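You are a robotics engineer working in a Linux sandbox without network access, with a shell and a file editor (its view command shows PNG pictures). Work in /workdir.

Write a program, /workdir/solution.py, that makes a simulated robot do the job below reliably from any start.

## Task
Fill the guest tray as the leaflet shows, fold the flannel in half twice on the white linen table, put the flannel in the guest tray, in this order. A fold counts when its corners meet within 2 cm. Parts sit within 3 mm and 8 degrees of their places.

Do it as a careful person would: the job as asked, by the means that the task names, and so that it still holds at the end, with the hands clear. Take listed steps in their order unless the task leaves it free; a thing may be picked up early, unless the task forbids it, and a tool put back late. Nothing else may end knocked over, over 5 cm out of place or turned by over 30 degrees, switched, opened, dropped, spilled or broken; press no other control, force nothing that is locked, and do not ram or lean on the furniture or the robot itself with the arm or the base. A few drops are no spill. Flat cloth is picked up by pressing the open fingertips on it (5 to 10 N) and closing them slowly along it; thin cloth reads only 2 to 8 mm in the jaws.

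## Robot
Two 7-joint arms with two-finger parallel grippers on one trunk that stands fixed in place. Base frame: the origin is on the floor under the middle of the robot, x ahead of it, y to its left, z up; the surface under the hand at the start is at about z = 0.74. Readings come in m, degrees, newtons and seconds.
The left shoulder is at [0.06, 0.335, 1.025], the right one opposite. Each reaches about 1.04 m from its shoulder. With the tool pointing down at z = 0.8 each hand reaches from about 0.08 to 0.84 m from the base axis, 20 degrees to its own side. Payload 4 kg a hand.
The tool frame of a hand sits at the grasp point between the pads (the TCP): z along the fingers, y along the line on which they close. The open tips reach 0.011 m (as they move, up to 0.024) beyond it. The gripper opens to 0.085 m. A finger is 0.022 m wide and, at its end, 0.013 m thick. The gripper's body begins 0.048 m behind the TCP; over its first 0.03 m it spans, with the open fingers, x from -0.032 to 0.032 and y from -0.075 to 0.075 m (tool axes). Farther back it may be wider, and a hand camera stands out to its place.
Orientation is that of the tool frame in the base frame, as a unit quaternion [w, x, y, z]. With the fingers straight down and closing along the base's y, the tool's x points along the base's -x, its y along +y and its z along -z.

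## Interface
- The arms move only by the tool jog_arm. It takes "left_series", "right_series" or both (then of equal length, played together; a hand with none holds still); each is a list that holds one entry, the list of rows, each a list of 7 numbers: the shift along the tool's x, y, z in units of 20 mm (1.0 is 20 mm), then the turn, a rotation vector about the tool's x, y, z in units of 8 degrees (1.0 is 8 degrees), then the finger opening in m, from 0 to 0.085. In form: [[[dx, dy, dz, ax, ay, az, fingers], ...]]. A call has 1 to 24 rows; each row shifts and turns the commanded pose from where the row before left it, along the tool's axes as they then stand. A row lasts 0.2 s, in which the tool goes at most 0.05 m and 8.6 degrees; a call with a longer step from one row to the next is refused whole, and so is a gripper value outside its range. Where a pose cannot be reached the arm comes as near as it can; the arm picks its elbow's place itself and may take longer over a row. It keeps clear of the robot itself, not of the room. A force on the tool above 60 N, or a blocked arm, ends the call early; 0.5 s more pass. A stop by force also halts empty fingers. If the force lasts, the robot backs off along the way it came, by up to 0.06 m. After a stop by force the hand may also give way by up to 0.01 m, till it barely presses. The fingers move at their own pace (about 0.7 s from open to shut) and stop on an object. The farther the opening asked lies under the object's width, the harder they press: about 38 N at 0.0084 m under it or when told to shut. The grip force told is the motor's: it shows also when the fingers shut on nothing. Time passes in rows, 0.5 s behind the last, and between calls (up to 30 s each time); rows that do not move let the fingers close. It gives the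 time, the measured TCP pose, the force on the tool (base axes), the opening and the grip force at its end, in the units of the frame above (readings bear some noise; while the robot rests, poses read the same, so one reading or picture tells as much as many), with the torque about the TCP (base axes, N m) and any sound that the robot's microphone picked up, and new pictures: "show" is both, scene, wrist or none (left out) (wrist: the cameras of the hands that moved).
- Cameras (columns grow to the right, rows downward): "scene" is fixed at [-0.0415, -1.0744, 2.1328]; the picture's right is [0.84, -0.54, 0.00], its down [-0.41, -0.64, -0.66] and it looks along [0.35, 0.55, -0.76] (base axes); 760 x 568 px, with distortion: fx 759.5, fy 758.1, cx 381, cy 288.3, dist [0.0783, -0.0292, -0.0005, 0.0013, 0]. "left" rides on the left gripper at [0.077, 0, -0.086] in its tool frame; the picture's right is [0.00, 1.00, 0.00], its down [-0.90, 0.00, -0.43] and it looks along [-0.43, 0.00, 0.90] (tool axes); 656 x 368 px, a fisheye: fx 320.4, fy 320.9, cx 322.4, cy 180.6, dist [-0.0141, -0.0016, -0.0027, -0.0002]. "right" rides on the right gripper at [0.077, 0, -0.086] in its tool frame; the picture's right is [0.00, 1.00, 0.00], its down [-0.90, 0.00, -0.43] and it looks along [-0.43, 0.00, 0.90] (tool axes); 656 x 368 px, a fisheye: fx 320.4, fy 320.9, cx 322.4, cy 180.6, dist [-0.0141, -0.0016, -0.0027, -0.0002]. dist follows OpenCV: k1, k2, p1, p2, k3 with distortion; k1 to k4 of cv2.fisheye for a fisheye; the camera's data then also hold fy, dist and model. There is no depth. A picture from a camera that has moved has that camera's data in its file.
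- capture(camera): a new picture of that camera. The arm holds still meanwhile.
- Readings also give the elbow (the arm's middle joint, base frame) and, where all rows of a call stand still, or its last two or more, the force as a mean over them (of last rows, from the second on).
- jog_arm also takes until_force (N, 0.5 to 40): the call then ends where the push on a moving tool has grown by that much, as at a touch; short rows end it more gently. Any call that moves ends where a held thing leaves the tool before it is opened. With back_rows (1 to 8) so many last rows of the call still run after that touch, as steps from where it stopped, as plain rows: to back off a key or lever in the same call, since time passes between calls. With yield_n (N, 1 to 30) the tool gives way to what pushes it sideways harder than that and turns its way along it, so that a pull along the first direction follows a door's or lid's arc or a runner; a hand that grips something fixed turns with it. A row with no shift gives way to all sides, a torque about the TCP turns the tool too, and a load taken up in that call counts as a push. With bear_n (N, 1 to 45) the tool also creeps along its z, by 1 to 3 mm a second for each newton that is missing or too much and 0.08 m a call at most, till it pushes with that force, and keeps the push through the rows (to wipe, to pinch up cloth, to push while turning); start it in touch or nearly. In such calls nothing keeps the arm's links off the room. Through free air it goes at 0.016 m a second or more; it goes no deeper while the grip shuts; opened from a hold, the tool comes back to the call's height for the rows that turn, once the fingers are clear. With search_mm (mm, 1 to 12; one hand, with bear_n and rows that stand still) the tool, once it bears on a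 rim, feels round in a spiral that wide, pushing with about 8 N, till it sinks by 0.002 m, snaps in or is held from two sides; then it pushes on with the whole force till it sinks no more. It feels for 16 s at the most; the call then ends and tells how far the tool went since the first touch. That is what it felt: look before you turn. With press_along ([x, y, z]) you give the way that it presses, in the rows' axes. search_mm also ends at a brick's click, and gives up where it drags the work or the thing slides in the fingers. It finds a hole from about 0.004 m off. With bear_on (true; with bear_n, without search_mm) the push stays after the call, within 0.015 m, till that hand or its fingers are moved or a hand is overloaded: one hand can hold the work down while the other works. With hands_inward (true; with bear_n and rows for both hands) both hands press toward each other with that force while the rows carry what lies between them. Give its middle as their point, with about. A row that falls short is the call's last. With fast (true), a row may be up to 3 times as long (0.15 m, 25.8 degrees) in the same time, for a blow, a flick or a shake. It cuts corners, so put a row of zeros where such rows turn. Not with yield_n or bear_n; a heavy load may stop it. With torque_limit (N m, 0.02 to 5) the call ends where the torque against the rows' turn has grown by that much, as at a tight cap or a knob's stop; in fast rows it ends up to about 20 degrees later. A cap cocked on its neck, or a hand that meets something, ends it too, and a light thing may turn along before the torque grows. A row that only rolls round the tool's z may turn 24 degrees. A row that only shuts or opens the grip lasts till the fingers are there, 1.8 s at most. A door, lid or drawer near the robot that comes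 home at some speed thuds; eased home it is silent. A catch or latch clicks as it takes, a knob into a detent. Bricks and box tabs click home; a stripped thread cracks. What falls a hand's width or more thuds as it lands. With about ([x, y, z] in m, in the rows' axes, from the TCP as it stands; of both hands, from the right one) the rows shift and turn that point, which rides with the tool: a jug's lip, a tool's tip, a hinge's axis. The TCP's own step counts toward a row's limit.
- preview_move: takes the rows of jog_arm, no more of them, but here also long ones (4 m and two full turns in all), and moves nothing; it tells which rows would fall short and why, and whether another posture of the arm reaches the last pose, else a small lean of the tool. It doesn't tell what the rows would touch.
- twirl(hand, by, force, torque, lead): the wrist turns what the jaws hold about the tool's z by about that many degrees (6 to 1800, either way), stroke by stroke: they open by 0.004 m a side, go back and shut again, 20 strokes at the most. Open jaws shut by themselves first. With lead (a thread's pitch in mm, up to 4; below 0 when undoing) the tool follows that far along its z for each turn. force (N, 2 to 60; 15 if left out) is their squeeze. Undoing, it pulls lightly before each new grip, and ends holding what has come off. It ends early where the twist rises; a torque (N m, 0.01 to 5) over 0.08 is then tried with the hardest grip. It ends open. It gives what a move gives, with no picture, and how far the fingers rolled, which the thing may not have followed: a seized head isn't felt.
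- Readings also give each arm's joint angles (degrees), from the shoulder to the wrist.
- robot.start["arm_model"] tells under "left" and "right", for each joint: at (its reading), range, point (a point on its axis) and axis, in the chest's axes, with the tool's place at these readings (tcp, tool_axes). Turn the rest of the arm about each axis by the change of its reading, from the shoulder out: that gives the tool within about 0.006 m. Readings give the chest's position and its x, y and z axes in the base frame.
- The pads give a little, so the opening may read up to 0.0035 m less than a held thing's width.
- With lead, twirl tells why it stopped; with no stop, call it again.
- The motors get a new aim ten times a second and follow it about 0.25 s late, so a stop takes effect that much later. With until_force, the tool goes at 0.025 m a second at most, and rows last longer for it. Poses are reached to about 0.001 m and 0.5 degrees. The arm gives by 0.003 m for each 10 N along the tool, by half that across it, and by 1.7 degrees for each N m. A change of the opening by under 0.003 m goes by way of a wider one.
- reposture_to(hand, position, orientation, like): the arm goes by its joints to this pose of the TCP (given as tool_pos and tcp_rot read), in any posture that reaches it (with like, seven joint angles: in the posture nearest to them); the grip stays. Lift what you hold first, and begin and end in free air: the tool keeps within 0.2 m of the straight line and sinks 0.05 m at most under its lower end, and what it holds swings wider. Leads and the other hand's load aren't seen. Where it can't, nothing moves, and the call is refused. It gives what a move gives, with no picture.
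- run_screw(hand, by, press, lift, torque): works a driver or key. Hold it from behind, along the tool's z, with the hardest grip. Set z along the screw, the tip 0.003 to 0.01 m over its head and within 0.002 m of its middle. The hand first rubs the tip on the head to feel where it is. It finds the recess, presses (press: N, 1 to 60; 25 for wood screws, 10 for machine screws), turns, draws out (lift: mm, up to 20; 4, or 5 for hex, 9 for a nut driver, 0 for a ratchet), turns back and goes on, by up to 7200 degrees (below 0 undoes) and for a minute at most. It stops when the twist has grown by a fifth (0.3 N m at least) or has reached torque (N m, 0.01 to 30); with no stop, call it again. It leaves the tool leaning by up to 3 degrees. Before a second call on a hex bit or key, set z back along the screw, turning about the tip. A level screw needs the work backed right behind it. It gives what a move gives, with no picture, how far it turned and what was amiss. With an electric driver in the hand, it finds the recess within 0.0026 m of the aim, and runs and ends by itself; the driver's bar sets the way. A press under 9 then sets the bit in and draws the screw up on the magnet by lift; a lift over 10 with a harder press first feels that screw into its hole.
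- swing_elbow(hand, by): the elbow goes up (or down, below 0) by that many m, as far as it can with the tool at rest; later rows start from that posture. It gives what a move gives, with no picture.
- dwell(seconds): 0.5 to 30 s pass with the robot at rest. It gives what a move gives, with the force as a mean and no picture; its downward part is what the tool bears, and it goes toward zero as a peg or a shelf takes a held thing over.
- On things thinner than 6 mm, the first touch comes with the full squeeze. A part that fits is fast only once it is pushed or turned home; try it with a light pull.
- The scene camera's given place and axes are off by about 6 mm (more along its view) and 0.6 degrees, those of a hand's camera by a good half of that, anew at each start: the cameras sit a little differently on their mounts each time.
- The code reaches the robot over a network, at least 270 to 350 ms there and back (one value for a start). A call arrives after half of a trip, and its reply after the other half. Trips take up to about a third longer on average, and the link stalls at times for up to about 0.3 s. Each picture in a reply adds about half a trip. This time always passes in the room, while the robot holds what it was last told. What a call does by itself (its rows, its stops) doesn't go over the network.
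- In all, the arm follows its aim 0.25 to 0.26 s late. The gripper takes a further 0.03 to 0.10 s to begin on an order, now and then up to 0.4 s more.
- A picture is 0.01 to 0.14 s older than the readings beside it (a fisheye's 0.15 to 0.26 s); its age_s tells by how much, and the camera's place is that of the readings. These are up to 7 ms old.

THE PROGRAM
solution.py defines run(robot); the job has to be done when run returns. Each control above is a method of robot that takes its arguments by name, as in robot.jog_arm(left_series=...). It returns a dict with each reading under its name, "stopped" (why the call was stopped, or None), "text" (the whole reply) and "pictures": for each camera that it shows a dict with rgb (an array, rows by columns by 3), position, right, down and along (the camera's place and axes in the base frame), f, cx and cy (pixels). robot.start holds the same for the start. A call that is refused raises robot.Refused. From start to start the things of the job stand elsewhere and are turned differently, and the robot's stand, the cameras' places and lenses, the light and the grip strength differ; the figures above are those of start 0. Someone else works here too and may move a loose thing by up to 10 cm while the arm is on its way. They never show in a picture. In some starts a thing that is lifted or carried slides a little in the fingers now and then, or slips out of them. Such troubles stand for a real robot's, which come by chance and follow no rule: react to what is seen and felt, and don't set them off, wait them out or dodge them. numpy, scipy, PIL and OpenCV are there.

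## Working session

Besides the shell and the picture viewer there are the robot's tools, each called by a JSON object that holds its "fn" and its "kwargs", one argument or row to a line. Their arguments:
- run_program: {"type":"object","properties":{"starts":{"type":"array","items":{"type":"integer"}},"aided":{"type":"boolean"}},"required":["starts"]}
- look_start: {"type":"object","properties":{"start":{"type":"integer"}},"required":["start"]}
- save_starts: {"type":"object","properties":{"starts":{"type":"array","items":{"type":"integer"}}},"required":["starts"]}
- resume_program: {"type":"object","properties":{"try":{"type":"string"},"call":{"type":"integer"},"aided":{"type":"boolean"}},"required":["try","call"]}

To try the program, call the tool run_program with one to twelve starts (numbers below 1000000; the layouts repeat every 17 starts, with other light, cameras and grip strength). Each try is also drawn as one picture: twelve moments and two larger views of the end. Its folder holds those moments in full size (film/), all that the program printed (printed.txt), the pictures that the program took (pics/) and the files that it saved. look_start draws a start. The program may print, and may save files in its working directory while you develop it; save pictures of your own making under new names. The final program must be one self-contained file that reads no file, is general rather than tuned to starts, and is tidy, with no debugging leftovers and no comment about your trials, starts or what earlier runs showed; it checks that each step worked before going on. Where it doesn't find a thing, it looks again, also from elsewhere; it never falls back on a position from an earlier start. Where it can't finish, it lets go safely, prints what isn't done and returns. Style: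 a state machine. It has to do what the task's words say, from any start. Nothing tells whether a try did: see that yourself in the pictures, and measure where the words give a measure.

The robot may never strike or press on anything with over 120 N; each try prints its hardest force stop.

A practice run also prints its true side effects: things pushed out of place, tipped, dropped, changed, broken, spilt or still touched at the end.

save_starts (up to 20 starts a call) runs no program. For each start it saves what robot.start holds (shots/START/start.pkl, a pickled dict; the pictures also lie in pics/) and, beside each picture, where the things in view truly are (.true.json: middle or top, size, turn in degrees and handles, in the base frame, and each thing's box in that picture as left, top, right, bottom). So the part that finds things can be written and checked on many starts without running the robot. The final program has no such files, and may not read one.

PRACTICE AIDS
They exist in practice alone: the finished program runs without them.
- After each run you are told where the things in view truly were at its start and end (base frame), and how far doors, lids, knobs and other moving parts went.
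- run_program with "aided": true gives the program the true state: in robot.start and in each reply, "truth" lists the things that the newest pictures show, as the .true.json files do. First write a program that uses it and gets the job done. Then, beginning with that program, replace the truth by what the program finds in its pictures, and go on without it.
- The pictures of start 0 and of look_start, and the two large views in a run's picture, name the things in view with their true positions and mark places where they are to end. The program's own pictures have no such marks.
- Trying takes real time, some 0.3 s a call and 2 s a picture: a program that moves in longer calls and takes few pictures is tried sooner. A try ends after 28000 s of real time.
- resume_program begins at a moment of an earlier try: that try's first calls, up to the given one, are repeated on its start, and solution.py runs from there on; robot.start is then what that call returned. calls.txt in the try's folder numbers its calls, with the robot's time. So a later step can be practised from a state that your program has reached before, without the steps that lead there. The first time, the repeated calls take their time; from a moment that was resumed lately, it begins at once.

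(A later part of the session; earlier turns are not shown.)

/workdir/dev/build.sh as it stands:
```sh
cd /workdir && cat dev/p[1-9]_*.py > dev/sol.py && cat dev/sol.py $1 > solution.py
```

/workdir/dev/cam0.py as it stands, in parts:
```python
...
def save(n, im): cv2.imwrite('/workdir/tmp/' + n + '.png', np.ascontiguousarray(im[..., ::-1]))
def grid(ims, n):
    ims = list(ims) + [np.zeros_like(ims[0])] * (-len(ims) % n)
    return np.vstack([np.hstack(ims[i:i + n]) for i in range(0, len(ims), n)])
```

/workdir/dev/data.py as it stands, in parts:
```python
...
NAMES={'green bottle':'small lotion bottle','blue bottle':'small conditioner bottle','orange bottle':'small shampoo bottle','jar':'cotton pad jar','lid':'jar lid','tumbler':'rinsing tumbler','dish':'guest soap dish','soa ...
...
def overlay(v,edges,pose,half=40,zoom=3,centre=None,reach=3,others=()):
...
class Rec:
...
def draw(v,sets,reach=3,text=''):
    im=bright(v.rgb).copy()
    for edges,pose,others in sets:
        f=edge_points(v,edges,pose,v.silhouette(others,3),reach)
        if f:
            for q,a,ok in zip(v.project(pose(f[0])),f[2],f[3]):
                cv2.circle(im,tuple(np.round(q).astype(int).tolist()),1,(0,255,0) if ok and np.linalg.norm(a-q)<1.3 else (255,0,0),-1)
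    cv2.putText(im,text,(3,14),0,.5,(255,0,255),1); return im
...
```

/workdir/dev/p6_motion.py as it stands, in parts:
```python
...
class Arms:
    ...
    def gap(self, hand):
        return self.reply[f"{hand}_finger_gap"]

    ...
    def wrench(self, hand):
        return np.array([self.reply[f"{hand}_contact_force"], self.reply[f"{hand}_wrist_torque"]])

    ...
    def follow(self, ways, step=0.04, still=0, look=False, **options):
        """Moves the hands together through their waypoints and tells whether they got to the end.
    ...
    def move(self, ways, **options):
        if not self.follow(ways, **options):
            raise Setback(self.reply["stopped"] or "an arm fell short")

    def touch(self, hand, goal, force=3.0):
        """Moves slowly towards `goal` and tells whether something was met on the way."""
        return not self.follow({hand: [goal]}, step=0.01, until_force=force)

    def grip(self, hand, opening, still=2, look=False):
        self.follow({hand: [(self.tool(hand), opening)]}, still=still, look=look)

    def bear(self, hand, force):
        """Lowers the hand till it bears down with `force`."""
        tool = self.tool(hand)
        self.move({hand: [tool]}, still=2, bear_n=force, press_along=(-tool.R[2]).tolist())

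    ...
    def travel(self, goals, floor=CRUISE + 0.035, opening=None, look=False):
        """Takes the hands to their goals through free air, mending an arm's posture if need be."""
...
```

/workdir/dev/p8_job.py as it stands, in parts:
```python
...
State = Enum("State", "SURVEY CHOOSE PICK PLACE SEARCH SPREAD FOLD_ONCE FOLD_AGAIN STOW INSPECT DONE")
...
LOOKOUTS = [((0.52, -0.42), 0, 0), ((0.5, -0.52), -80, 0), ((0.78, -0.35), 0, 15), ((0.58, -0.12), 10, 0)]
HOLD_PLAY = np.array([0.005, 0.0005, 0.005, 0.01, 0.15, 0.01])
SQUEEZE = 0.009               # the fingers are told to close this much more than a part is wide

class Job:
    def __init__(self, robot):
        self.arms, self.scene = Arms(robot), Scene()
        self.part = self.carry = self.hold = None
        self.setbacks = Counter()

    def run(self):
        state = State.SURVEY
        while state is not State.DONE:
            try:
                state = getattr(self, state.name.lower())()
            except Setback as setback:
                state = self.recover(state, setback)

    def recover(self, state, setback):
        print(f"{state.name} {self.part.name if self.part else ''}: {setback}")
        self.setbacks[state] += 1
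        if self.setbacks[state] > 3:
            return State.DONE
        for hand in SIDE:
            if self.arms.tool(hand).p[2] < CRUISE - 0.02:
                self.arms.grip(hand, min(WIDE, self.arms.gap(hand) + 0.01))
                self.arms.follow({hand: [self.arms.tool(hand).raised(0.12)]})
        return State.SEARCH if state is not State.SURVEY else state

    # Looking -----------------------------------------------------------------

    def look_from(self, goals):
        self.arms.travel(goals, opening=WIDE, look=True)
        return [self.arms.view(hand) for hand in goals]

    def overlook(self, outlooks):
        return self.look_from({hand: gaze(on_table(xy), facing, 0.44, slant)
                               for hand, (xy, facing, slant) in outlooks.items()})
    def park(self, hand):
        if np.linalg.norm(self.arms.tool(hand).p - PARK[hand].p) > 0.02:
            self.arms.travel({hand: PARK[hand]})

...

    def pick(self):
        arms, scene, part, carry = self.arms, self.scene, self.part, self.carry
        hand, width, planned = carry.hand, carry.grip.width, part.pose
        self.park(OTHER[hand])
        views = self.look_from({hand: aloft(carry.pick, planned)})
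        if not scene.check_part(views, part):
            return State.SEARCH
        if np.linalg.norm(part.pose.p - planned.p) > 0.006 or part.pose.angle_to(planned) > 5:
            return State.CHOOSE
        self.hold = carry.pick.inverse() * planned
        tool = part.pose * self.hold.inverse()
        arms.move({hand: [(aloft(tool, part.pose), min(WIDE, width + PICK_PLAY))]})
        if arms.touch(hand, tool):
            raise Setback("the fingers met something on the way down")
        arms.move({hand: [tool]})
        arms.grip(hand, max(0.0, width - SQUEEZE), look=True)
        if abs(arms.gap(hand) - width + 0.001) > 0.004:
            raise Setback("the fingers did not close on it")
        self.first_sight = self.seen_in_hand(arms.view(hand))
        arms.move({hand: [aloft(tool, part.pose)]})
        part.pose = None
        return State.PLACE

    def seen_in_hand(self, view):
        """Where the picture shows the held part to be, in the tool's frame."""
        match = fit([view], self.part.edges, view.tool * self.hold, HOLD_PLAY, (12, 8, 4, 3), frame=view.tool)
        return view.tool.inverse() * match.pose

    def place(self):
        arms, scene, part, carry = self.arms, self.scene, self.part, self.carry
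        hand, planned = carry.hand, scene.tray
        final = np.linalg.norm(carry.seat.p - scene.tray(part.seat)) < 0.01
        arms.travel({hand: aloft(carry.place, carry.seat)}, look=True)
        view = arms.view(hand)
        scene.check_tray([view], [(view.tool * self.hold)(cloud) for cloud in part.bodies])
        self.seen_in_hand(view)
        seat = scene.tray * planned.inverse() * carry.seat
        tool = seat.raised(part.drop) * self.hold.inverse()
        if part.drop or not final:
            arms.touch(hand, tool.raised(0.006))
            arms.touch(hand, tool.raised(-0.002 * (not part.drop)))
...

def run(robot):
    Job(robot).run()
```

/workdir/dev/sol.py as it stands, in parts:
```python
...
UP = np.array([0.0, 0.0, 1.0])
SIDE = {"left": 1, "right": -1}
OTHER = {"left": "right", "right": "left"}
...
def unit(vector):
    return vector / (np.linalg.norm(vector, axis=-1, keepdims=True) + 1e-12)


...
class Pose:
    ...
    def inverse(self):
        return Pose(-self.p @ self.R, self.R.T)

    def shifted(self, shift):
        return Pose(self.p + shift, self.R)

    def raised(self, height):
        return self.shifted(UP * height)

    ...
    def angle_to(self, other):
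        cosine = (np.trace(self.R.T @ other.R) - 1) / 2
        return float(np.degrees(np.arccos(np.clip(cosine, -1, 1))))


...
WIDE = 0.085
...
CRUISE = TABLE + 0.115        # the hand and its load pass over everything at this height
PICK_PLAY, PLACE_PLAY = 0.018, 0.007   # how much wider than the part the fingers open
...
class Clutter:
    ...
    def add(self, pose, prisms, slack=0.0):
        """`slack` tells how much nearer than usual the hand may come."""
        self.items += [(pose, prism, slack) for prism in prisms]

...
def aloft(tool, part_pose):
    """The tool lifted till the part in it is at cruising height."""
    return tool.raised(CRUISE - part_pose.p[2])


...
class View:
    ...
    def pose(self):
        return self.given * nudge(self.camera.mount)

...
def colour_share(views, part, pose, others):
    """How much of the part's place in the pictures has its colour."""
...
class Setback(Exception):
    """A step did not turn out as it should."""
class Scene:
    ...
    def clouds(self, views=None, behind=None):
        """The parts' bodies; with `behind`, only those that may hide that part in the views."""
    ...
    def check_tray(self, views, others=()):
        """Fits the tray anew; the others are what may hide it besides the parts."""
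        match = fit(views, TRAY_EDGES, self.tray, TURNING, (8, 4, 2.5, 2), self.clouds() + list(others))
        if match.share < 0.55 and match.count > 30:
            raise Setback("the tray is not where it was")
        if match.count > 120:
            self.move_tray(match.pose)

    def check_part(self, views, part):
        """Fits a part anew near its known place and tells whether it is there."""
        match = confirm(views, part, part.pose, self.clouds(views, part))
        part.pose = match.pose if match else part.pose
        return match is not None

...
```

```bash
cd /workdir && python3 - <<'E'
import re
s=open('dev/p8_job.py').read()
a=s.index('    def pick(self):'); b=s.index('def run(robot):')
s=s[:a]+'''    def pick(self):
        arms, scene, part, carry = self.arms, self.scene, self.part, self.carry
        hand, width, planned = carry.hand, carry.grip.width, part.pose
        self.park(OTHER[hand])
        views = self.look_from({hand: aloft(carry.pick, planned)})
        if not scene.check_part(views, part):
            raise Setback(f"the {part.name} is not where it was")
        if np.linalg.norm(part.pose.p - planned.p) > 0.006 or part.pose.angle_to(planned) > 5:
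            return State.CHOOSE
        self.hold, self.source = carry.pick.inverse() * planned, part.pose
        tool = part.pose * self.hold.inverse()
        arms.move({hand: [(aloft(tool, part.pose), min(WIDE, width + PICK_PLAY))]})
        if arms.touch(hand, tool):
            raise Setback(f"the fingers met something on the way to the {part.name}")
        arms.move({hand: [tool]})
        arms.grip(hand, max(0.0, width - SQUEEZE))
        if not self.holding():
            raise Setback(f"the fingers did not close on the {part.name}")
        arms.move({hand: [aloft(tool, part.pose)]})
        return State.PLACE

    def holding(self):
        width = self.carry.grip.width
        return max(0.001, width - 0.005) < self.arms.gap(self.carry.hand) < width + 0.004

    def place(self):
        arms, scene, part, carry = self.arms, self.scene, self.part, self.carry
        hand, seat = carry.hand, scene.tray.inverse() * carry.seat
        final = np.linalg.norm(seat.p - part.seat) < 0.01
        part.pose = None
        arms.travel({hand: aloft(carry.place, carry.seat)}, look=True)
        if not self.holding():
            raise Setback(f"the {part.name} has left the fingers")
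        view = arms.view(hand)
        scene.check_tray([view], [(view.tool * self.hold)(cloud) for cloud in part.bodies])
        seat = scene.tray * seat
        if final and not part.drop:
            self.insert(seat)
        else:
            self.set_down(seat, part.drop * final)
        self.release(seat)
        view = arms.view(hand)
        scene.check_tray([view])
        if not scene.check_part([view], part):
            raise Setback(f"the {part.name} is not where it was put")
        if final:
            scene.seated.add(part.name)
        return State.CHOOSE

    def set_down(self, pose, drop=0.0):
        """Lowers the held part till it stands at `pose`, or hangs `drop` over it."""
        hand, tool = self.carry.hand, pose * self.hold.inverse()
        if self.arms.touch(hand, tool.raised(0.012)):
            raise Setback(f"something is in the way of the {self.part.name}")
        self.arms.touch(hand, tool.raised(drop or -0.003), step=0.003)

    def insert(self, seat):
        """Sets the held part into its seat; where it lands on the rim, the torque tells which way to shift."""
        arms, hand, depth, tool = self.arms, self.carry.hand, self.part.depth, seat * self.hold.inverse()
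        if arms.touch(hand, tool.raised(depth + 0.008)):
            raise Setback(f"something is in the way of the {self.part.name}")
        for _ in range(6):
            arms.move({hand: [tool.raised(depth + 0.007)]}, still=1)
            idle = arms.wrench(hand)
            arms.bear(hand, 7, depth + 0.007)
            now = arms.tool(hand)
            if now.p[2] - tool.p[2] < depth - RIM_ROUNDING:
                return
            force, torque = arms.wrench(hand) - idle
            torque -= np.cross((now * self.hold).p - now.p, force)
            arms.move({hand: [now.raised(0.008)]})
            tool = tool.shifted(0.0015 * unit(np.cross(torque, UP)))
        raise Setback(f"the {self.part.name} does not go in")

    def release(self, pose):
        """Lets go of the part, which stands at `pose`, and looks down at it."""
        arms, hand = self.arms, self.carry.hand
        tool = arms.tool(hand)
        arms.move({hand: [tool.raised(0.002), (tool.raised(0.002), self.carry.grip.width + PLACE_PLAY)]}, still=2)
        self.part.pose = pose
        arms.move({hand: [tool.raised(0.04), aloft(tool, pose)]}, step=0.02)
        arms.grip(hand, WIDE, look=True)

    def put_back(self):
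        """Returns the held part to where it was taken from."""
        self.arms.travel({self.carry.hand: aloft(self.source * self.hold.inverse(), self.source)})
        self.set_down(self.source)
        self.release(self.source)


'''+s[b:]
a=s.index('    def recover(self'); b=s.index('    # Looking')
s=s[:a]+'''    def recover(self, state, setback):
        print(f"{state.name}: {setback}")
        self.setbacks[state] += 1
        if self.setbacks[state] > 3:
            return State.DONE
        if state is State.PLACE and self.holding():
            self.put_back()
        for hand in SIDE:
            if self.arms.tool(hand).p[2] < CRUISE - 0.02:
                self.arms.grip(hand, min(WIDE, self.arms.gap(hand) + 0.01))
                self.arms.follow({hand: [self.arms.tool(hand).raised(0.12)]})
        return State.SEARCH if state is not State.SURVEY else state

'''+s[b:]
s=s.replace("HOLD_PLAY = np.array([0.005, 0.0005, 0.005, 0.01, 0.15, 0.01])\n","RIM_ROUNDING = 0.0035         # a part that rests on the rim of its seat has sunk by less than this\n")
s=s.replace("self.part = self.carry = self.hold = None","self.part = self.carry = self.hold = self.source = None")
open('dev/p8_job.py','w').write(s)
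s=open('dev/p6_motion.py').read()
s=s.replace('''    def touch(self, hand, goal, force=3.0):''','''    def touch(self, hand, goal, force=3.0, step=0.01):''').replace("step=0.01, until_force=force","step=step, until_force=force")
s=s.replace('''    def bear(self, hand, force):
        """Lowers the hand till it bears down with `force`."""
        tool = self.tool(hand)
        self.move({hand: [tool]}, still=2, bear_n=force, press_along=(-tool.R[2]).tolist())''','''    def bear(self, hand, force, way):
        """Lowers the hand, by `way` or so, till it bears down with `force`."""
        tool = self.tool(hand)
        self.move({hand: [tool]}, still=3 + int(way / 0.003), bear_n=force, press_along=(-tool.R[2]).tolist())''')
open('dev/p6_motion.py','w').write(s)
E
sh dev/build.sh dev/x_log.py && python3 dev/mock.py 14 2>&1 | tail -5
```

```text
SURVEY: the tray is not in sight
SURVEY: the tray is not in sight
SURVEY: the tray is not in sight
SURVEY: the tray is not in sight
```

{"fn": "run_program", "kwargs": {
  "starts": [0,1,3,5,7,8],
  "aided": true
}}

```text
start 0: the program ran to its end; ended at 369 s after 129 calls; force stops 0; side effects: none; picture: runs/025_start0/film.png
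truly, at the start (base frame, m): guest tray middle [0.603, -0.04, 0.754], turned -71.0 degrees; guest soap dish middle [0.428, -0.256, 0.753], turned -95.0 degrees; guest soap middle [0.385, -0.364, 0.751], turned -47.0 degrees; rinsing tumbler middle [0.707, -0.283, 0.783], turned -47.0 degrees; cotton pad jar middle [0.825, -0.258, 0.763], turned 97.0 degrees; jar lid middle [0.529, -0.511, 0.755], turned -13.0 degrees; small shampoo bottle middle [0.563, -0.401, 0.78], turned -155.0 degrees; small conditioner bottle middle [0.699, -0.464, 0.78], turned 71.0 degrees; small lotion bottle middle [0.456, -0.4, 0.78], turned 4.0 degrees; flannel middle [0.632, 0.219, 0.758]; white linen table top [0.685, 0.05, 0.74], turned 90.0 degrees; guest tray top [0.527, -0.065, 0.746], turned -71.0 degrees; guest tray leaflet middle [0.929, 0.05, 0.873], turned -90.0 degrees
truly, at the end (base frame, m): guest tray middle [0.604, -0.04, 0.754], turned -71.0 degrees; guest soap dish middle [0.637, 0.014, 0.759], turned 108.0 degrees; guest soap middle [0.636, 0.013, 0.771], turned -72.0 degrees; rinsing tumbler middle [0.666, -0.074, 0.789], turned -47.0 degrees; cotton pad jar middle [0.749, -0.056, 0.769], turned 145.0 degrees; jar lid middle [0.749, -0.056, 0.799], turned 5.0 degrees; small shampoo bottle middle [0.723, 0.075, 0.786], turned -137.0 degrees; small conditioner bottle middle [0.695, 0.03, 0.786], turned 89.0 degrees; small lotion bottle middle [0.745, 0.009, 0.786], turned 12.0 degrees; flannel middle [0.632, 0.219, 0.758]; white linen table top [0.685, 0.05, 0.74], turned 90.0 degrees; guest tray top [0.527, -0.065, 0.746], turned -71.0 degrees; guest tray leaflet middle [0.929, 0.05, 0.873], turned -90.0 degrees

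start 1: the program ran to its end; ended at 234 s after 64 calls; force stops 0; side effects: none; picture: runs/025_start1/film.png
truly, at the start (base frame, m): guest tray middle [0.607, 0.129, 0.754], turned -81.0 degrees; guest soap dish middle [0.517, -0.07, 0.753], turned 154.0 degrees; guest soap middle [0.52, -0.331, 0.751], turned -117.0 degrees; rinsing tumbler middle [0.66, -0.31, 0.783], turned 76.0 degrees; cotton pad jar middle [0.528, -0.198, 0.763], turned 12.0 degrees; jar lid middle [0.648, -0.223, 0.755], turned 53.0 degrees; small shampoo bottle middle [0.419, -0.179, 0.78], turned -32.0 degrees; small conditioner bottle middle [0.707, -0.044, 0.78], turned 101.0 degrees; small lotion bottle middle [0.422, -0.106, 0.78], turned -143.0 degrees; flannel middle [0.642, 0.398, 0.756]; white linen table top [0.735, 0.15, 0.74], turned 90.0 degrees; guest tray top [0.527, 0.116, 0.746], turned -81.0 degrees
truly, at the end (base frame, m): guest tray middle [0.607, 0.129, 0.754], turned -81.0 degrees; guest soap dish middle [0.517, -0.07, 0.753], turned 154.0 degrees; guest soap middle [0.52, -0.331, 0.751], turned -117.0 degrees; rinsing tumbler middle [0.66, -0.31, 0.783], turned 76.0 degrees; cotton pad jar middle [0.528, -0.198, 0.763], turned 12.0 degrees; jar lid middle [0.648, -0.223, 0.755], turned 53.0 degrees; small shampoo bottle middle [0.746, 0.221, 0.786], turned -63.0 degrees; small conditioner bottle middle [0.707, -0.044, 0.78], turned 101.0 degrees; small lotion bottle middle [0.755, 0.154, 0.786], turned -164.0 degrees; flannel middle [0.642, 0.398, 0.756]; white linen table top [0.735, 0.15, 0.74], turned 90.0 degrees; guest tray top [0.527, 0.116, 0.746], turned -81.0 degrees
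PLACE: the green bottle is not where it was put
SEARCH: not found: green bottle
SEARCH: not found: green bottle
SEARCH: not found: green bottle
SEARCH: not found: green bottle

start 3: the program ran to its end; ended at 472 s after 150 calls; force stops 0; side effects: none; picture: runs/025_start3/film.png
truly, at the start (base frame, m): guest tray middle [0.59, 0.012, 0.754], turned -111.0 degrees; guest soap dish middle [0.478, -0.322, 0.753], turned -70.0 degrees; guest soap middle [0.437, -0.191, 0.751], turned 3.0 degrees; rinsing tumbler middle [0.612, -0.239, 0.783], turned 103.0 degrees; cotton pad jar middle [0.374, -0.264, 0.763], turned -107.0 degrees; jar lid middle [0.667, -0.336, 0.755], turned 117.0 degrees; small shampoo bottle middle [0.59, -0.322, 0.78], turned -176.0 degrees; small conditioner bottle middle [0.685, -0.255, 0.78], turned 40.0 degrees; small lotion bottle middle [0.731, -0.402, 0.78], turned -11.0 degrees; flannel middle [0.492, 0.261, 0.759]; white linen table top [0.685, 0.1, 0.74], turned 90.0 degrees; guest tray top [0.515, 0.041, 0.746], turned -111.0 degrees
truly, at the end (base frame, m): guest tray middle [0.59, 0.012, 0.754], turned -111.0 degrees; guest soap dish middle [0.65, 0.032, 0.759], turned 69.0 degrees; guest soap middle [0.515, 0.041, 0.757], turned 69.0 degrees; rinsing tumbler middle [0.617, -0.054, 0.789], turned 101.0 degrees; cotton pad jar middle [0.692, -0.092, 0.769], turned -140.0 degrees; jar lid middle [0.692, -0.092, 0.799], turned 127.0 degrees; small shampoo bottle middle [0.756, 0.024, 0.786], turned -178.0 degrees; small conditioner bottle middle [0.705, 0.007, 0.786], turned 38.0 degrees; small lotion bottle middle [0.731, -0.04, 0.786], turned -6.0 degrees; flannel middle [0.492, 0.261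, 0.759]; white linen table top [0.685, 0.1, 0.74], turned 90.0 degrees; guest tray top [0.515, 0.041, 0.746], turned -111.0 degrees
PICK: the fingers did not close on the jar
PLACE: something is in the way of the soap
SEARCH: not found: soap
SEARCH: not found: soap
SEARCH: not found: soap
SEARCH: not found: soap

start 5: the program ran to its end; ended at 379 s after 126 calls; force stops 0; side effects: none; picture: runs/025_start5/film.png
truly, at the start (base frame, m): guest tray middle [0.614, -0.087, 0.754], turned 75.0 degrees; guest soap dish middle [0.475, -0.342, 0.753], turned -18.0 degrees; guest soap middle [0.604, -0.548, 0.751], turned -155.0 degrees; rinsing tumbler middle [0.92, -0.328, 0.783], turned -111.0 degrees; cotton pad jar middle [0.573, -0.343, 0.763], turned 11.0 degrees; jar lid middle [0.742, -0.427, 0.755], turned -160.0 degrees; small shampoo bottle middle [0.798, -0.353, 0.78], turned -140.0 degrees; small conditioner bottle middle [0.646, -0.363, 0.78], turned 55.0 degrees; small lotion bottle middle [0.583, -0.422, 0.78], turned 169.0 degrees; flannel middle [0.592, 0.209, 0.755]; white linen table top [0.735, 0.0, 0.74], turned 90.0 degrees; guest tray top [0.692, -0.107, 0.746], turned 75.0 degrees
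truly, at the end (base frame, m): guest tray middle [0.614, -0.087, 0.754], turned 75.0 degrees; guest soap dish middle [0.557, -0.112, 0.759], turned 75.0 degrees; guest soap middle [0.556, -0.113, 0.771], turned -105.0 degrees; rinsing tumbler middle [0.581, -0.024, 0.789], turned -96.0 degrees; cotton pad jar middle [0.502, 0.006, 0.769], turned 27.0 degrees; jar lid middle [0.502, 0.007, 0.799], turned -146.0 degrees; small shampoo bottle middle [0.451, -0.115, 0.786], turned -136.0 degrees; small conditioner bottle middle [0.5, -0.094, 0.786], turned 60.0 degrees; small lotion bottle middle [0.468, -0.049, 0.786], turned 163.0 degrees; flannel middle [0.592, 0.209, 0.755]; white linen table top [0.735, 0.0, 0.74], turned 90.0 degrees; guest tray top [0.692, -0.107, 0.746], turned 75.0 degrees; guest tray leaflet middle [0.949, 0.046, 0.873], turned -95.0 degrees
PICK: the fingers did not close on the dish

start 7: the program ran to its end; ended at 377 s after 128 calls; force stops 0; side effects: none; picture: runs/025_start7/film.png
truly, at the start (base frame, m): guest tray middle [0.564, 0.1, 0.754], turned -89.0 degrees; guest soap dish middle [0.557, -0.196, 0.753], turned -100.0 degrees; guest soap middle [0.447, -0.233, 0.751], turned 111.0 degrees; rinsing tumbler middle [0.532, -0.378, 0.783], turned -83.0 degrees; cotton pad jar middle [0.439, -0.337, 0.763], turned 152.0 degrees; jar lid middle [0.642, -0.127, 0.755], turned 137.0 degrees; small shampoo bottle middle [0.444, -0.427, 0.78], turned -172.0 degrees; small conditioner bottle middle [0.857, -0.3, 0.78], turned 162.0 degrees; small lotion bottle middle [0.415, -0.108, 0.78], turned -39.0 degrees; flannel middle [0.541, 0.394, 0.757]; white linen table top [0.685, 0.15, 0.74], turned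 90.0 degrees; guest tray top [0.483, 0.098, 0.746], turned -89.0 degrees
truly, at the end (base frame, m): guest tray middle [0.564, 0.1, 0.754], turned -89.0 degrees; guest soap dish middle [0.611, 0.14, 0.759], turned -89.0 degrees; guest soap middle [0.61, 0.142, 0.771], turned 91.0 degrees; rinsing tumbler middle [0.614, 0.049, 0.789], turned -73.0 degrees; cotton pad jar middle [0.698, 0.041, 0.769], turned 172.0 degrees; jar lid middle [0.698, 0.04, 0.799], turned 141.0 degrees; small shampoo bottle middle [0.713, 0.174, 0.786], turned -170.0 degrees; small conditioner bottle middle [0.672, 0.139, 0.786], turned 163.0 degrees; small lotion bottle middle [0.714, 0.105, 0.786], turned -3.0 degrees; flannel middle [0.541, 0.394, 0.757]; white linen table top [0.685, 0.15, 0.74], turned 90.0 degrees; guest tray top [0.483, 0.098, 0.746], turned -89.0 degrees; guest tray leaflet middle [0.885, 0.155, 0.873], turned -86.0 degrees

start 8: the program ran to its end; ended at 410 s after 137 calls; force stops 0; side effects: none; picture: runs/025_start8/film.png
truly, at the start (base frame, m): guest tray middle [0.605, -0.124, 0.754], turned -72.0 degrees; guest soap dish middle [0.546, -0.336, 0.753], turned -160.0 degrees; guest soap middle [0.424, -0.413, 0.751], turned -66.0 degrees; rinsing tumbler middle [0.533, -0.446, 0.783], turned 99.0 degrees; cotton pad jar middle [0.413, -0.558, 0.763], turned 98.0 degrees; jar lid middle [0.834, -0.325, 0.755], turned -29.0 degrees; small shampoo bottle middle [0.353, -0.473, 0.78], turned 103.0 degrees; small conditioner bottle middle [0.667, -0.425, 0.78], turned 94.0 degrees; small lotion bottle middle [0.4, -0.347, 0.78], turned -89.0 degrees; flannel middle [0.503, 0.083, 0.757]; white linen table top [0.685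, -0.05, 0.74], turned 90.0 degrees; guest tray top [0.528, -0.149, 0.746], turned -72.0 degrees
truly, at the end (base frame, m): guest tray middle [0.605, -0.124, 0.754], turned -72.0 degrees; guest soap dish middle [0.638, -0.071, 0.759], turned 108.0 degrees; guest soap middle [0.638, -0.07, 0.771], turned -72.0 degrees; rinsing tumbler middle [0.667, -0.16, 0.789], turned 96.0 degrees; cotton pad jar middle [0.749, -0.141, 0.769], turned 175.0 degrees; jar lid middle [0.75, -0.142, 0.799], turned -31.0 degrees; small shampoo bottle middle [0.725, -0.011, 0.786], turned 111.0 degrees; small conditioner bottle middle [0.696, -0.057, 0.786], turned 102.0 degrees; small lotion bottle middle [0.746, -0.076, 0.786], turned -101.0 degrees; flannel middle [0.503, 0.083, 0.757]; white linen table top [0.685, -0.05, 0.74], turned 90.0 degrees; guest tray top [0.528, -0.149, 0.746], turned -72.0 degrees; guest tray leaflet middle [0.928, -0.029, 0.873], turned -90.0 degrees
PLACE: the tumbler is not where it was put
```

```bash
cd /workdir && for s in 1 3 5 8; do echo "== $s"; grep -B9 -E "SETBACK (the|some)" runs/025_start$s/log.txt | cut -c1-200; done
```

```text
== 1
  98.3 view 14 right call 26
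  98.3   fit check_part green bottle [14] share 1.00 n 71 d [0.3 -0.0 0.0] [0.0 0.0 0.0]
 109.8 PLACE call 31
 113.7 view 15 right call 32
 113.7   fit check_tray tray [15] share 0.97 n 86 d [0.1 0.2 0.0] [0.0 0.0 -0.0]
 122.7   call 35  r [750.8 148.9 802.4] F[-2.8, -1.0, 5.9] T[-0.1, 0.07, 0.01] gap 27.7
 129.3 view 16 right call 38
 129.3   fit check_tray tray [16] share 0.98 n 191 d [-0.1 0.0 0.0] [0.0 0.0 0.0]
 129.3   fit check_part green bottle [16] share 0.35 n 71 d [-1.4 0.3 0.0] [0.0 0.0 0.0]
 129.3 SETBACK the green bottle is not where it was put
== 3
 152.8   call 48  r [702.3 8.1 801.8] F[-2.6, -2.0, 7.7] T[0.01, 0.21, 0.0] gap 27.4
 158.9 view 19 right call 51
 158.9   fit check_tray tray [19] share 0.99 n 202 d [-0.0 0.1 0.0] [0.0 0.0 0.0]
 158.9   fit check_part blue bottle [19] share 0.75 n 68 d [1.0 -0.2 0.0] [-0.0 0.0 -0.0]
 158.9 CHOOSE call 51
 158.9   plan jar right price 1.1 tilt 15 w 0.048 (0, 0) facing 90>49 from [374.0 -263.7 740.0] to [691.7 -92.4 745.5]
 158.9 PICK call 51
 164.6 view 20 right call 52
 164.6   fit check_part jar [20] share 0.94 n 127 d [0.3 -0.2 0.0] [0.0 0.0 0.0]
 174.1 SETBACK the fingers did not close on the jar
--
 321.6 CHOOSE call 112
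 321.6   plan soap right price 0.2 tilt 0 w 0.036 (0, 0) facing 2>69 from [436.6 -190.8 740.0] to [514.7 41.8 745.5]
 321.6 PICK call 112
 326.4 view 35 right call 113
 326.4   fit check_part soap [35] share 0.96 n 75 d [0.5 -0.2 0.0] [0.0 0.0 0.7]
 338.1 PLACE call 118
 341.6 view 36 right call 119
 341.6   fit check_tray tray [36] share 0.95 n 238 d [-0.0 -0.2 0.0] [0.0 0.0 -0.0]
 346.3   call 120 the held thing left the tool r [513.9 41.4 803.5] F[0.0, 0.1, -0.8] T[0.0, -0.01, 0.03] gap 26.5
 346.3 SETBACK something is in the way of the soap
== 5
 277.8   call 89  r [576.6 -24.9 813.2] F[-2.0, -1.1, 7.1] T[0.07, -0.02, 0.01] gap 55.3
 283.9 view 28 right call 92
 283.9   fit check_tray tray [28] share 1.00 n 202 d [0.0 0.3 0.0] [0.0 0.0 -0.0]
 283.9   fit check_part tumbler [28] share 0.98 n 89 d [-0.1 0.0 -0.0] [0.0 0.0 0.0]
 283.9 CHOOSE call 92
 283.9   plan dish right price 2.2 tilt 15 w 0.004 (-0.015, -0.026) facing -18>75 from [474.3 -341.0 740.0] to [557.1 -112.8 745.9]
 283.9 PICK call 92
 288.0 view 29 right call 93
 288.0   fit check_part dish [29] share 0.78 n 223 d [0.6 -0.6 0.0] [0.0 0.0 0.3]
 297.5 SETBACK the fingers did not close on the dish
== 8
 266.4 view 30 right call 83
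 266.4   fit check_part tumbler [30] share 0.96 n 101 d [-0.1 -0.4 0.0] [0.0 0.0 0.0]
 277.6 PLACE call 88
 280.8 view 31 right call 89
 280.8   fit check_tray tray [31] share 0.99 n 162 d [0.2 -0.4 0.0] [0.0 0.0 -0.0]
 289.8   call 92  r [666.7 -160.2 812.1] F[-3.2, -0.5, 7.3] T[0.01, 0.07, 0.0] gap 55.6
 295.9 view 32 right call 95
 295.9   fit check_tray tray [32] share 1.00 n 243 d [-0.4 -0.1 0.0] [0.0 0.0 -0.0]
 295.9   fit check_part tumbler [32] share 0.90 n 104 d [-0.1 -0.7 0.0] [0.0 0.0 0.0]
 295.9 SETBACK the tumbler is not where it was put
```

```bash
cd /workdir && for s in 0 1 3 5 7 8; do echo "== $s"; grep -E "plan|  call" runs/025_start$s/log.txt | cut -c1-150 | awk '/plan/{printf "\n%s %s %s %s %s %s %s %s|",$3,$4,$5,$6,$7,$8,$9,$10} /call/{printf " c%s",$3}'; echo; done
```

```text
== 0

orange bottle right price 0.7 tilt 25 w| c22
green bottle right price 0.6 tilt 15 w| c35
blue bottle right price 0.4 tilt 15 w| c48
jar right price 1.1 tilt 25 w 0.048| c61
lid right price 0.4 tilt 15 w 0.017| c74
tumbler right price 0.0 tilt 0 w 0.056| c87
dish right price 2.4 tilt 15 w 0.004| c101
soap right price 0.2 tilt 0 w 0.036| c113
soap left price 1.5 tilt 25 w 0.036|
== 1

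orange bottle right price 2.3 tilt 35 w| c22
green bottle right price 1.3 tilt 35 w| c35
== 3

orange bottle right price 0.6 tilt 25 w| c22
green bottle right price 0.3 tilt 15 w| c35
blue bottle right price 0.4 tilt 15 w| c48
jar right price 1.1 tilt 15 w 0.048|
jar right price 1.3 tilt 15 w 0.048| c70
lid right price 0.0 tilt 0 w 0.017| c83
tumbler right price 0.0 tilt 0 w 0.056| c96
dish right price 2.8 tilt 15 w 0.004| c109
soap right price 0.2 tilt 0 w 0.036| c120
== 5

blue bottle right price 0.0 tilt 0 w| c24
green bottle right price 0.0 tilt 0 w| c37
orange bottle right price 0.5 tilt 15 w| c50
jar right price 0.9 tilt 15 w 0.048| c63
lid right price 0.3 tilt 15 w 0.017| c76
tumbler right price 0.8 tilt 35 w 0.056| c85 c89
dish right price 2.2 tilt 15 w 0.004|
dish right price 1.9 tilt 15 w 0.004| c111
soap right price 1.6 tilt 25 w 0.036|
== 7

orange bottle right price 1.1 tilt 25 w| c22
green bottle right price 0.7 tilt 25 w| c35
blue bottle right price 0.5 tilt 25 w| c48
jar right price 1.0 tilt 15 w 0.048| c61
lid right price 0.3 tilt 15 w 0.017| c74
tumbler right price 0.1 tilt 0 w 0.056| c87
dish right price 2.4 tilt 15 w 0.004| c100
soap right price 0.2 tilt 0 w 0.036| c112
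soap left price 1.9 tilt 25 w 0.036|
== 8

orange bottle right price 0.5 tilt 15 w| c27
green bottle right price 0.5 tilt 15 w| c40
blue bottle right price 0.3 tilt 15 w| c53
jar right price 1.2 tilt 15 w 0.048| c66
lid right price 0.5 tilt 25 w 0.017| c79
tumbler right price 0.0 tilt 0 w 0.056| c92
tumbler right price 0.0 tilt 0 w 0.056| c107
dish right price 2.0 tilt 15 w 0.056| c120
soap right price 2.2 tilt 25 w 0.036|
```

```bash
cd /workdir && g(){ awk "/^--- $2\$/,/^--- $(($2+1))\$/" runs/025_start$1/texts.txt | grep -E "right_(tool|finger|gripper|contact)|stop" | tr '\n' ' '; echo; }; for c in 54 55 56; do g 3 $c; done; echo; for c in 95 96 97; do g 5 $c; done; echo; for c in 108 109 110; do g 5 $c; done; python3 - <<'E'
import sys; sys.path.insert(0,'dev')
from data import *
ims=[]
for st,n,name in ((1,16,'green bottle'),(8,32,'tumbler'),(3,20,'jar'),(5,29,'dish')):
    R=Rec('025',st); v=R.view(n); S=R.scene(n); p=S.parts[name]
    ims.append(draw(v,[(p.edges,p.pose,S.clouds([v],p))],text=f'{st} {name}'))
    print(st,name,colour_share([v],p,p.pose,S.clouds([v],p)))
    for k in (n,n+1): print([ (t['centre'],t['yaw']) for t in R.v[k]['truth'] if t['name']==NAMES[name]])
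save(grid(ims,2),'a')
E
```

```text
right_tool_pos: [0.3747, -0.2669, 0.7904] right_contact_force: [1.0, 0.3, 0.9] right_finger_gap: 0.0667 right_gripper_force: 0.0 
right_tool_pos: [0.3746, -0.267, 0.7906] right_contact_force: [0.3, 1.1, 0.5] right_finger_gap: 0.0667 right_gripper_force: 0.1 
right_tool_pos: [0.3746, -0.2668, 0.7894] right_contact_force: [-0.3, 0.4, 0.6] right_finger_gap: 0.0391 right_gripper_force: 0.0 

right_tool_pos: [0.4474, -0.3585, 0.7844] right_contact_force: [0.2, -0.2, 0.4] right_finger_gap: 0.0219 right_gripper_force: 0.0 
right_tool_pos: [0.4482, -0.361, 0.7831] right_contact_force: [0.9, -0.3, -0.5] right_finger_gap: 0.0219 right_gripper_force: 0.1 
right_tool_pos: [0.4483, -0.3609, 0.7833] right_contact_force: [-0.1, -0.7, -0.5] right_finger_gap: 0.0003 right_gripper_force: 22.2 

right_tool_pos: [0.5773, -0.1375, 0.8945] right_contact_force: [-0.5, -0.5, -0.6] right_finger_gap: 0.004 right_gripper_force: 24.0 
right_tool_pos: [0.5767, -0.1379, 0.8088] right_contact_force: [0.6, -0.6, -0.8] right_finger_gap: 0.004 right_gripper_force: 23.5 
right_tool_pos: [0.577, -0.1389, 0.8077] right_contact_force: [0.7, 0.4, -2.0] right_finger_gap: 0.004 right_gripper_force: 23.6 
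1 green bottle 0.7996515679442509
[([0.755, 0.154, 0.786], -164.0)]
[([0.755, 0.154, 0.786], -164.0)]
8 tumbler 0.22327044025157233
[([0.667, -0.16, 0.789], 97.0)]
[([0.667, -0.16, 0.789], 97.0)]
3 jar 1.0
[([0.374, -0.264, 0.763], -107.0)]
[([0.36, -0.354, 0.763], -106.0)]
5 dish 0.9997604503533357
[([0.475, -0.342, 0.753], -18.0)]
[([0.529, -0.406, 0.753], -23.0)]Traceback (most recent call last):
  File "<stdin>", line 9, in <module>
  File "/workdir/dev/cam0.py", line 40, in save
    def save(n, im): cv2.imwrite('/workdir/tmp/' + n + '.png', np.ascontiguousarray(im[..., ::-1]))
                                 ~~~~~~~~~~~~~~~~^~~
numpy._core._exceptions._UFuncNoLoopError: ufunc 'add' did not contain a loop with signature matching types (dtype('<U13'), dtype('uint8')) -> None
```

```bash
cd /workdir && sed -n 36,50p dev/cam0.py; python3 - <<'E'
import sys; sys.path.insert(0,'dev')
from data import *
ims=[]
for st,n,name in ((1,16,'green bottle'),(8,32,'tumbler')):
    R=Rec('025',st); v=R.view(n); S=R.scene(n); p=S.parts[name]
    ims.append(draw(v,[(p.edges,p.pose,S.clouds([v],p))],text=f'{st} {name}'))
    ims.append(cv2.resize(overlay(v,p.edges,p.pose,half=61),(656,368))[:368,:656])
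save('a',grid(ims,2))
E
```

```text
        for t in json.load(open(f'/workdir/shots/{i}/pics/000_{c}.true.json'))['things']:
            T[t['name'] + ('_top' if 'top' in t else '')] = t
    return T
def start(i): return pickle.load(open(f'/workdir/shots/{i}/start.pkl', 'rb'))
def save(n, im): cv2.imwrite('/workdir/tmp/' + n + '.png', np.ascontiguousarray(im[..., ::-1]))
def grid(ims, n):
    ims = list(ims) + [np.zeros_like(ims[0])] * (-len(ims) % n)
    return np.vstack([np.hstack(ims[i:i + n]) for i in range(0, len(ims), n)])
```

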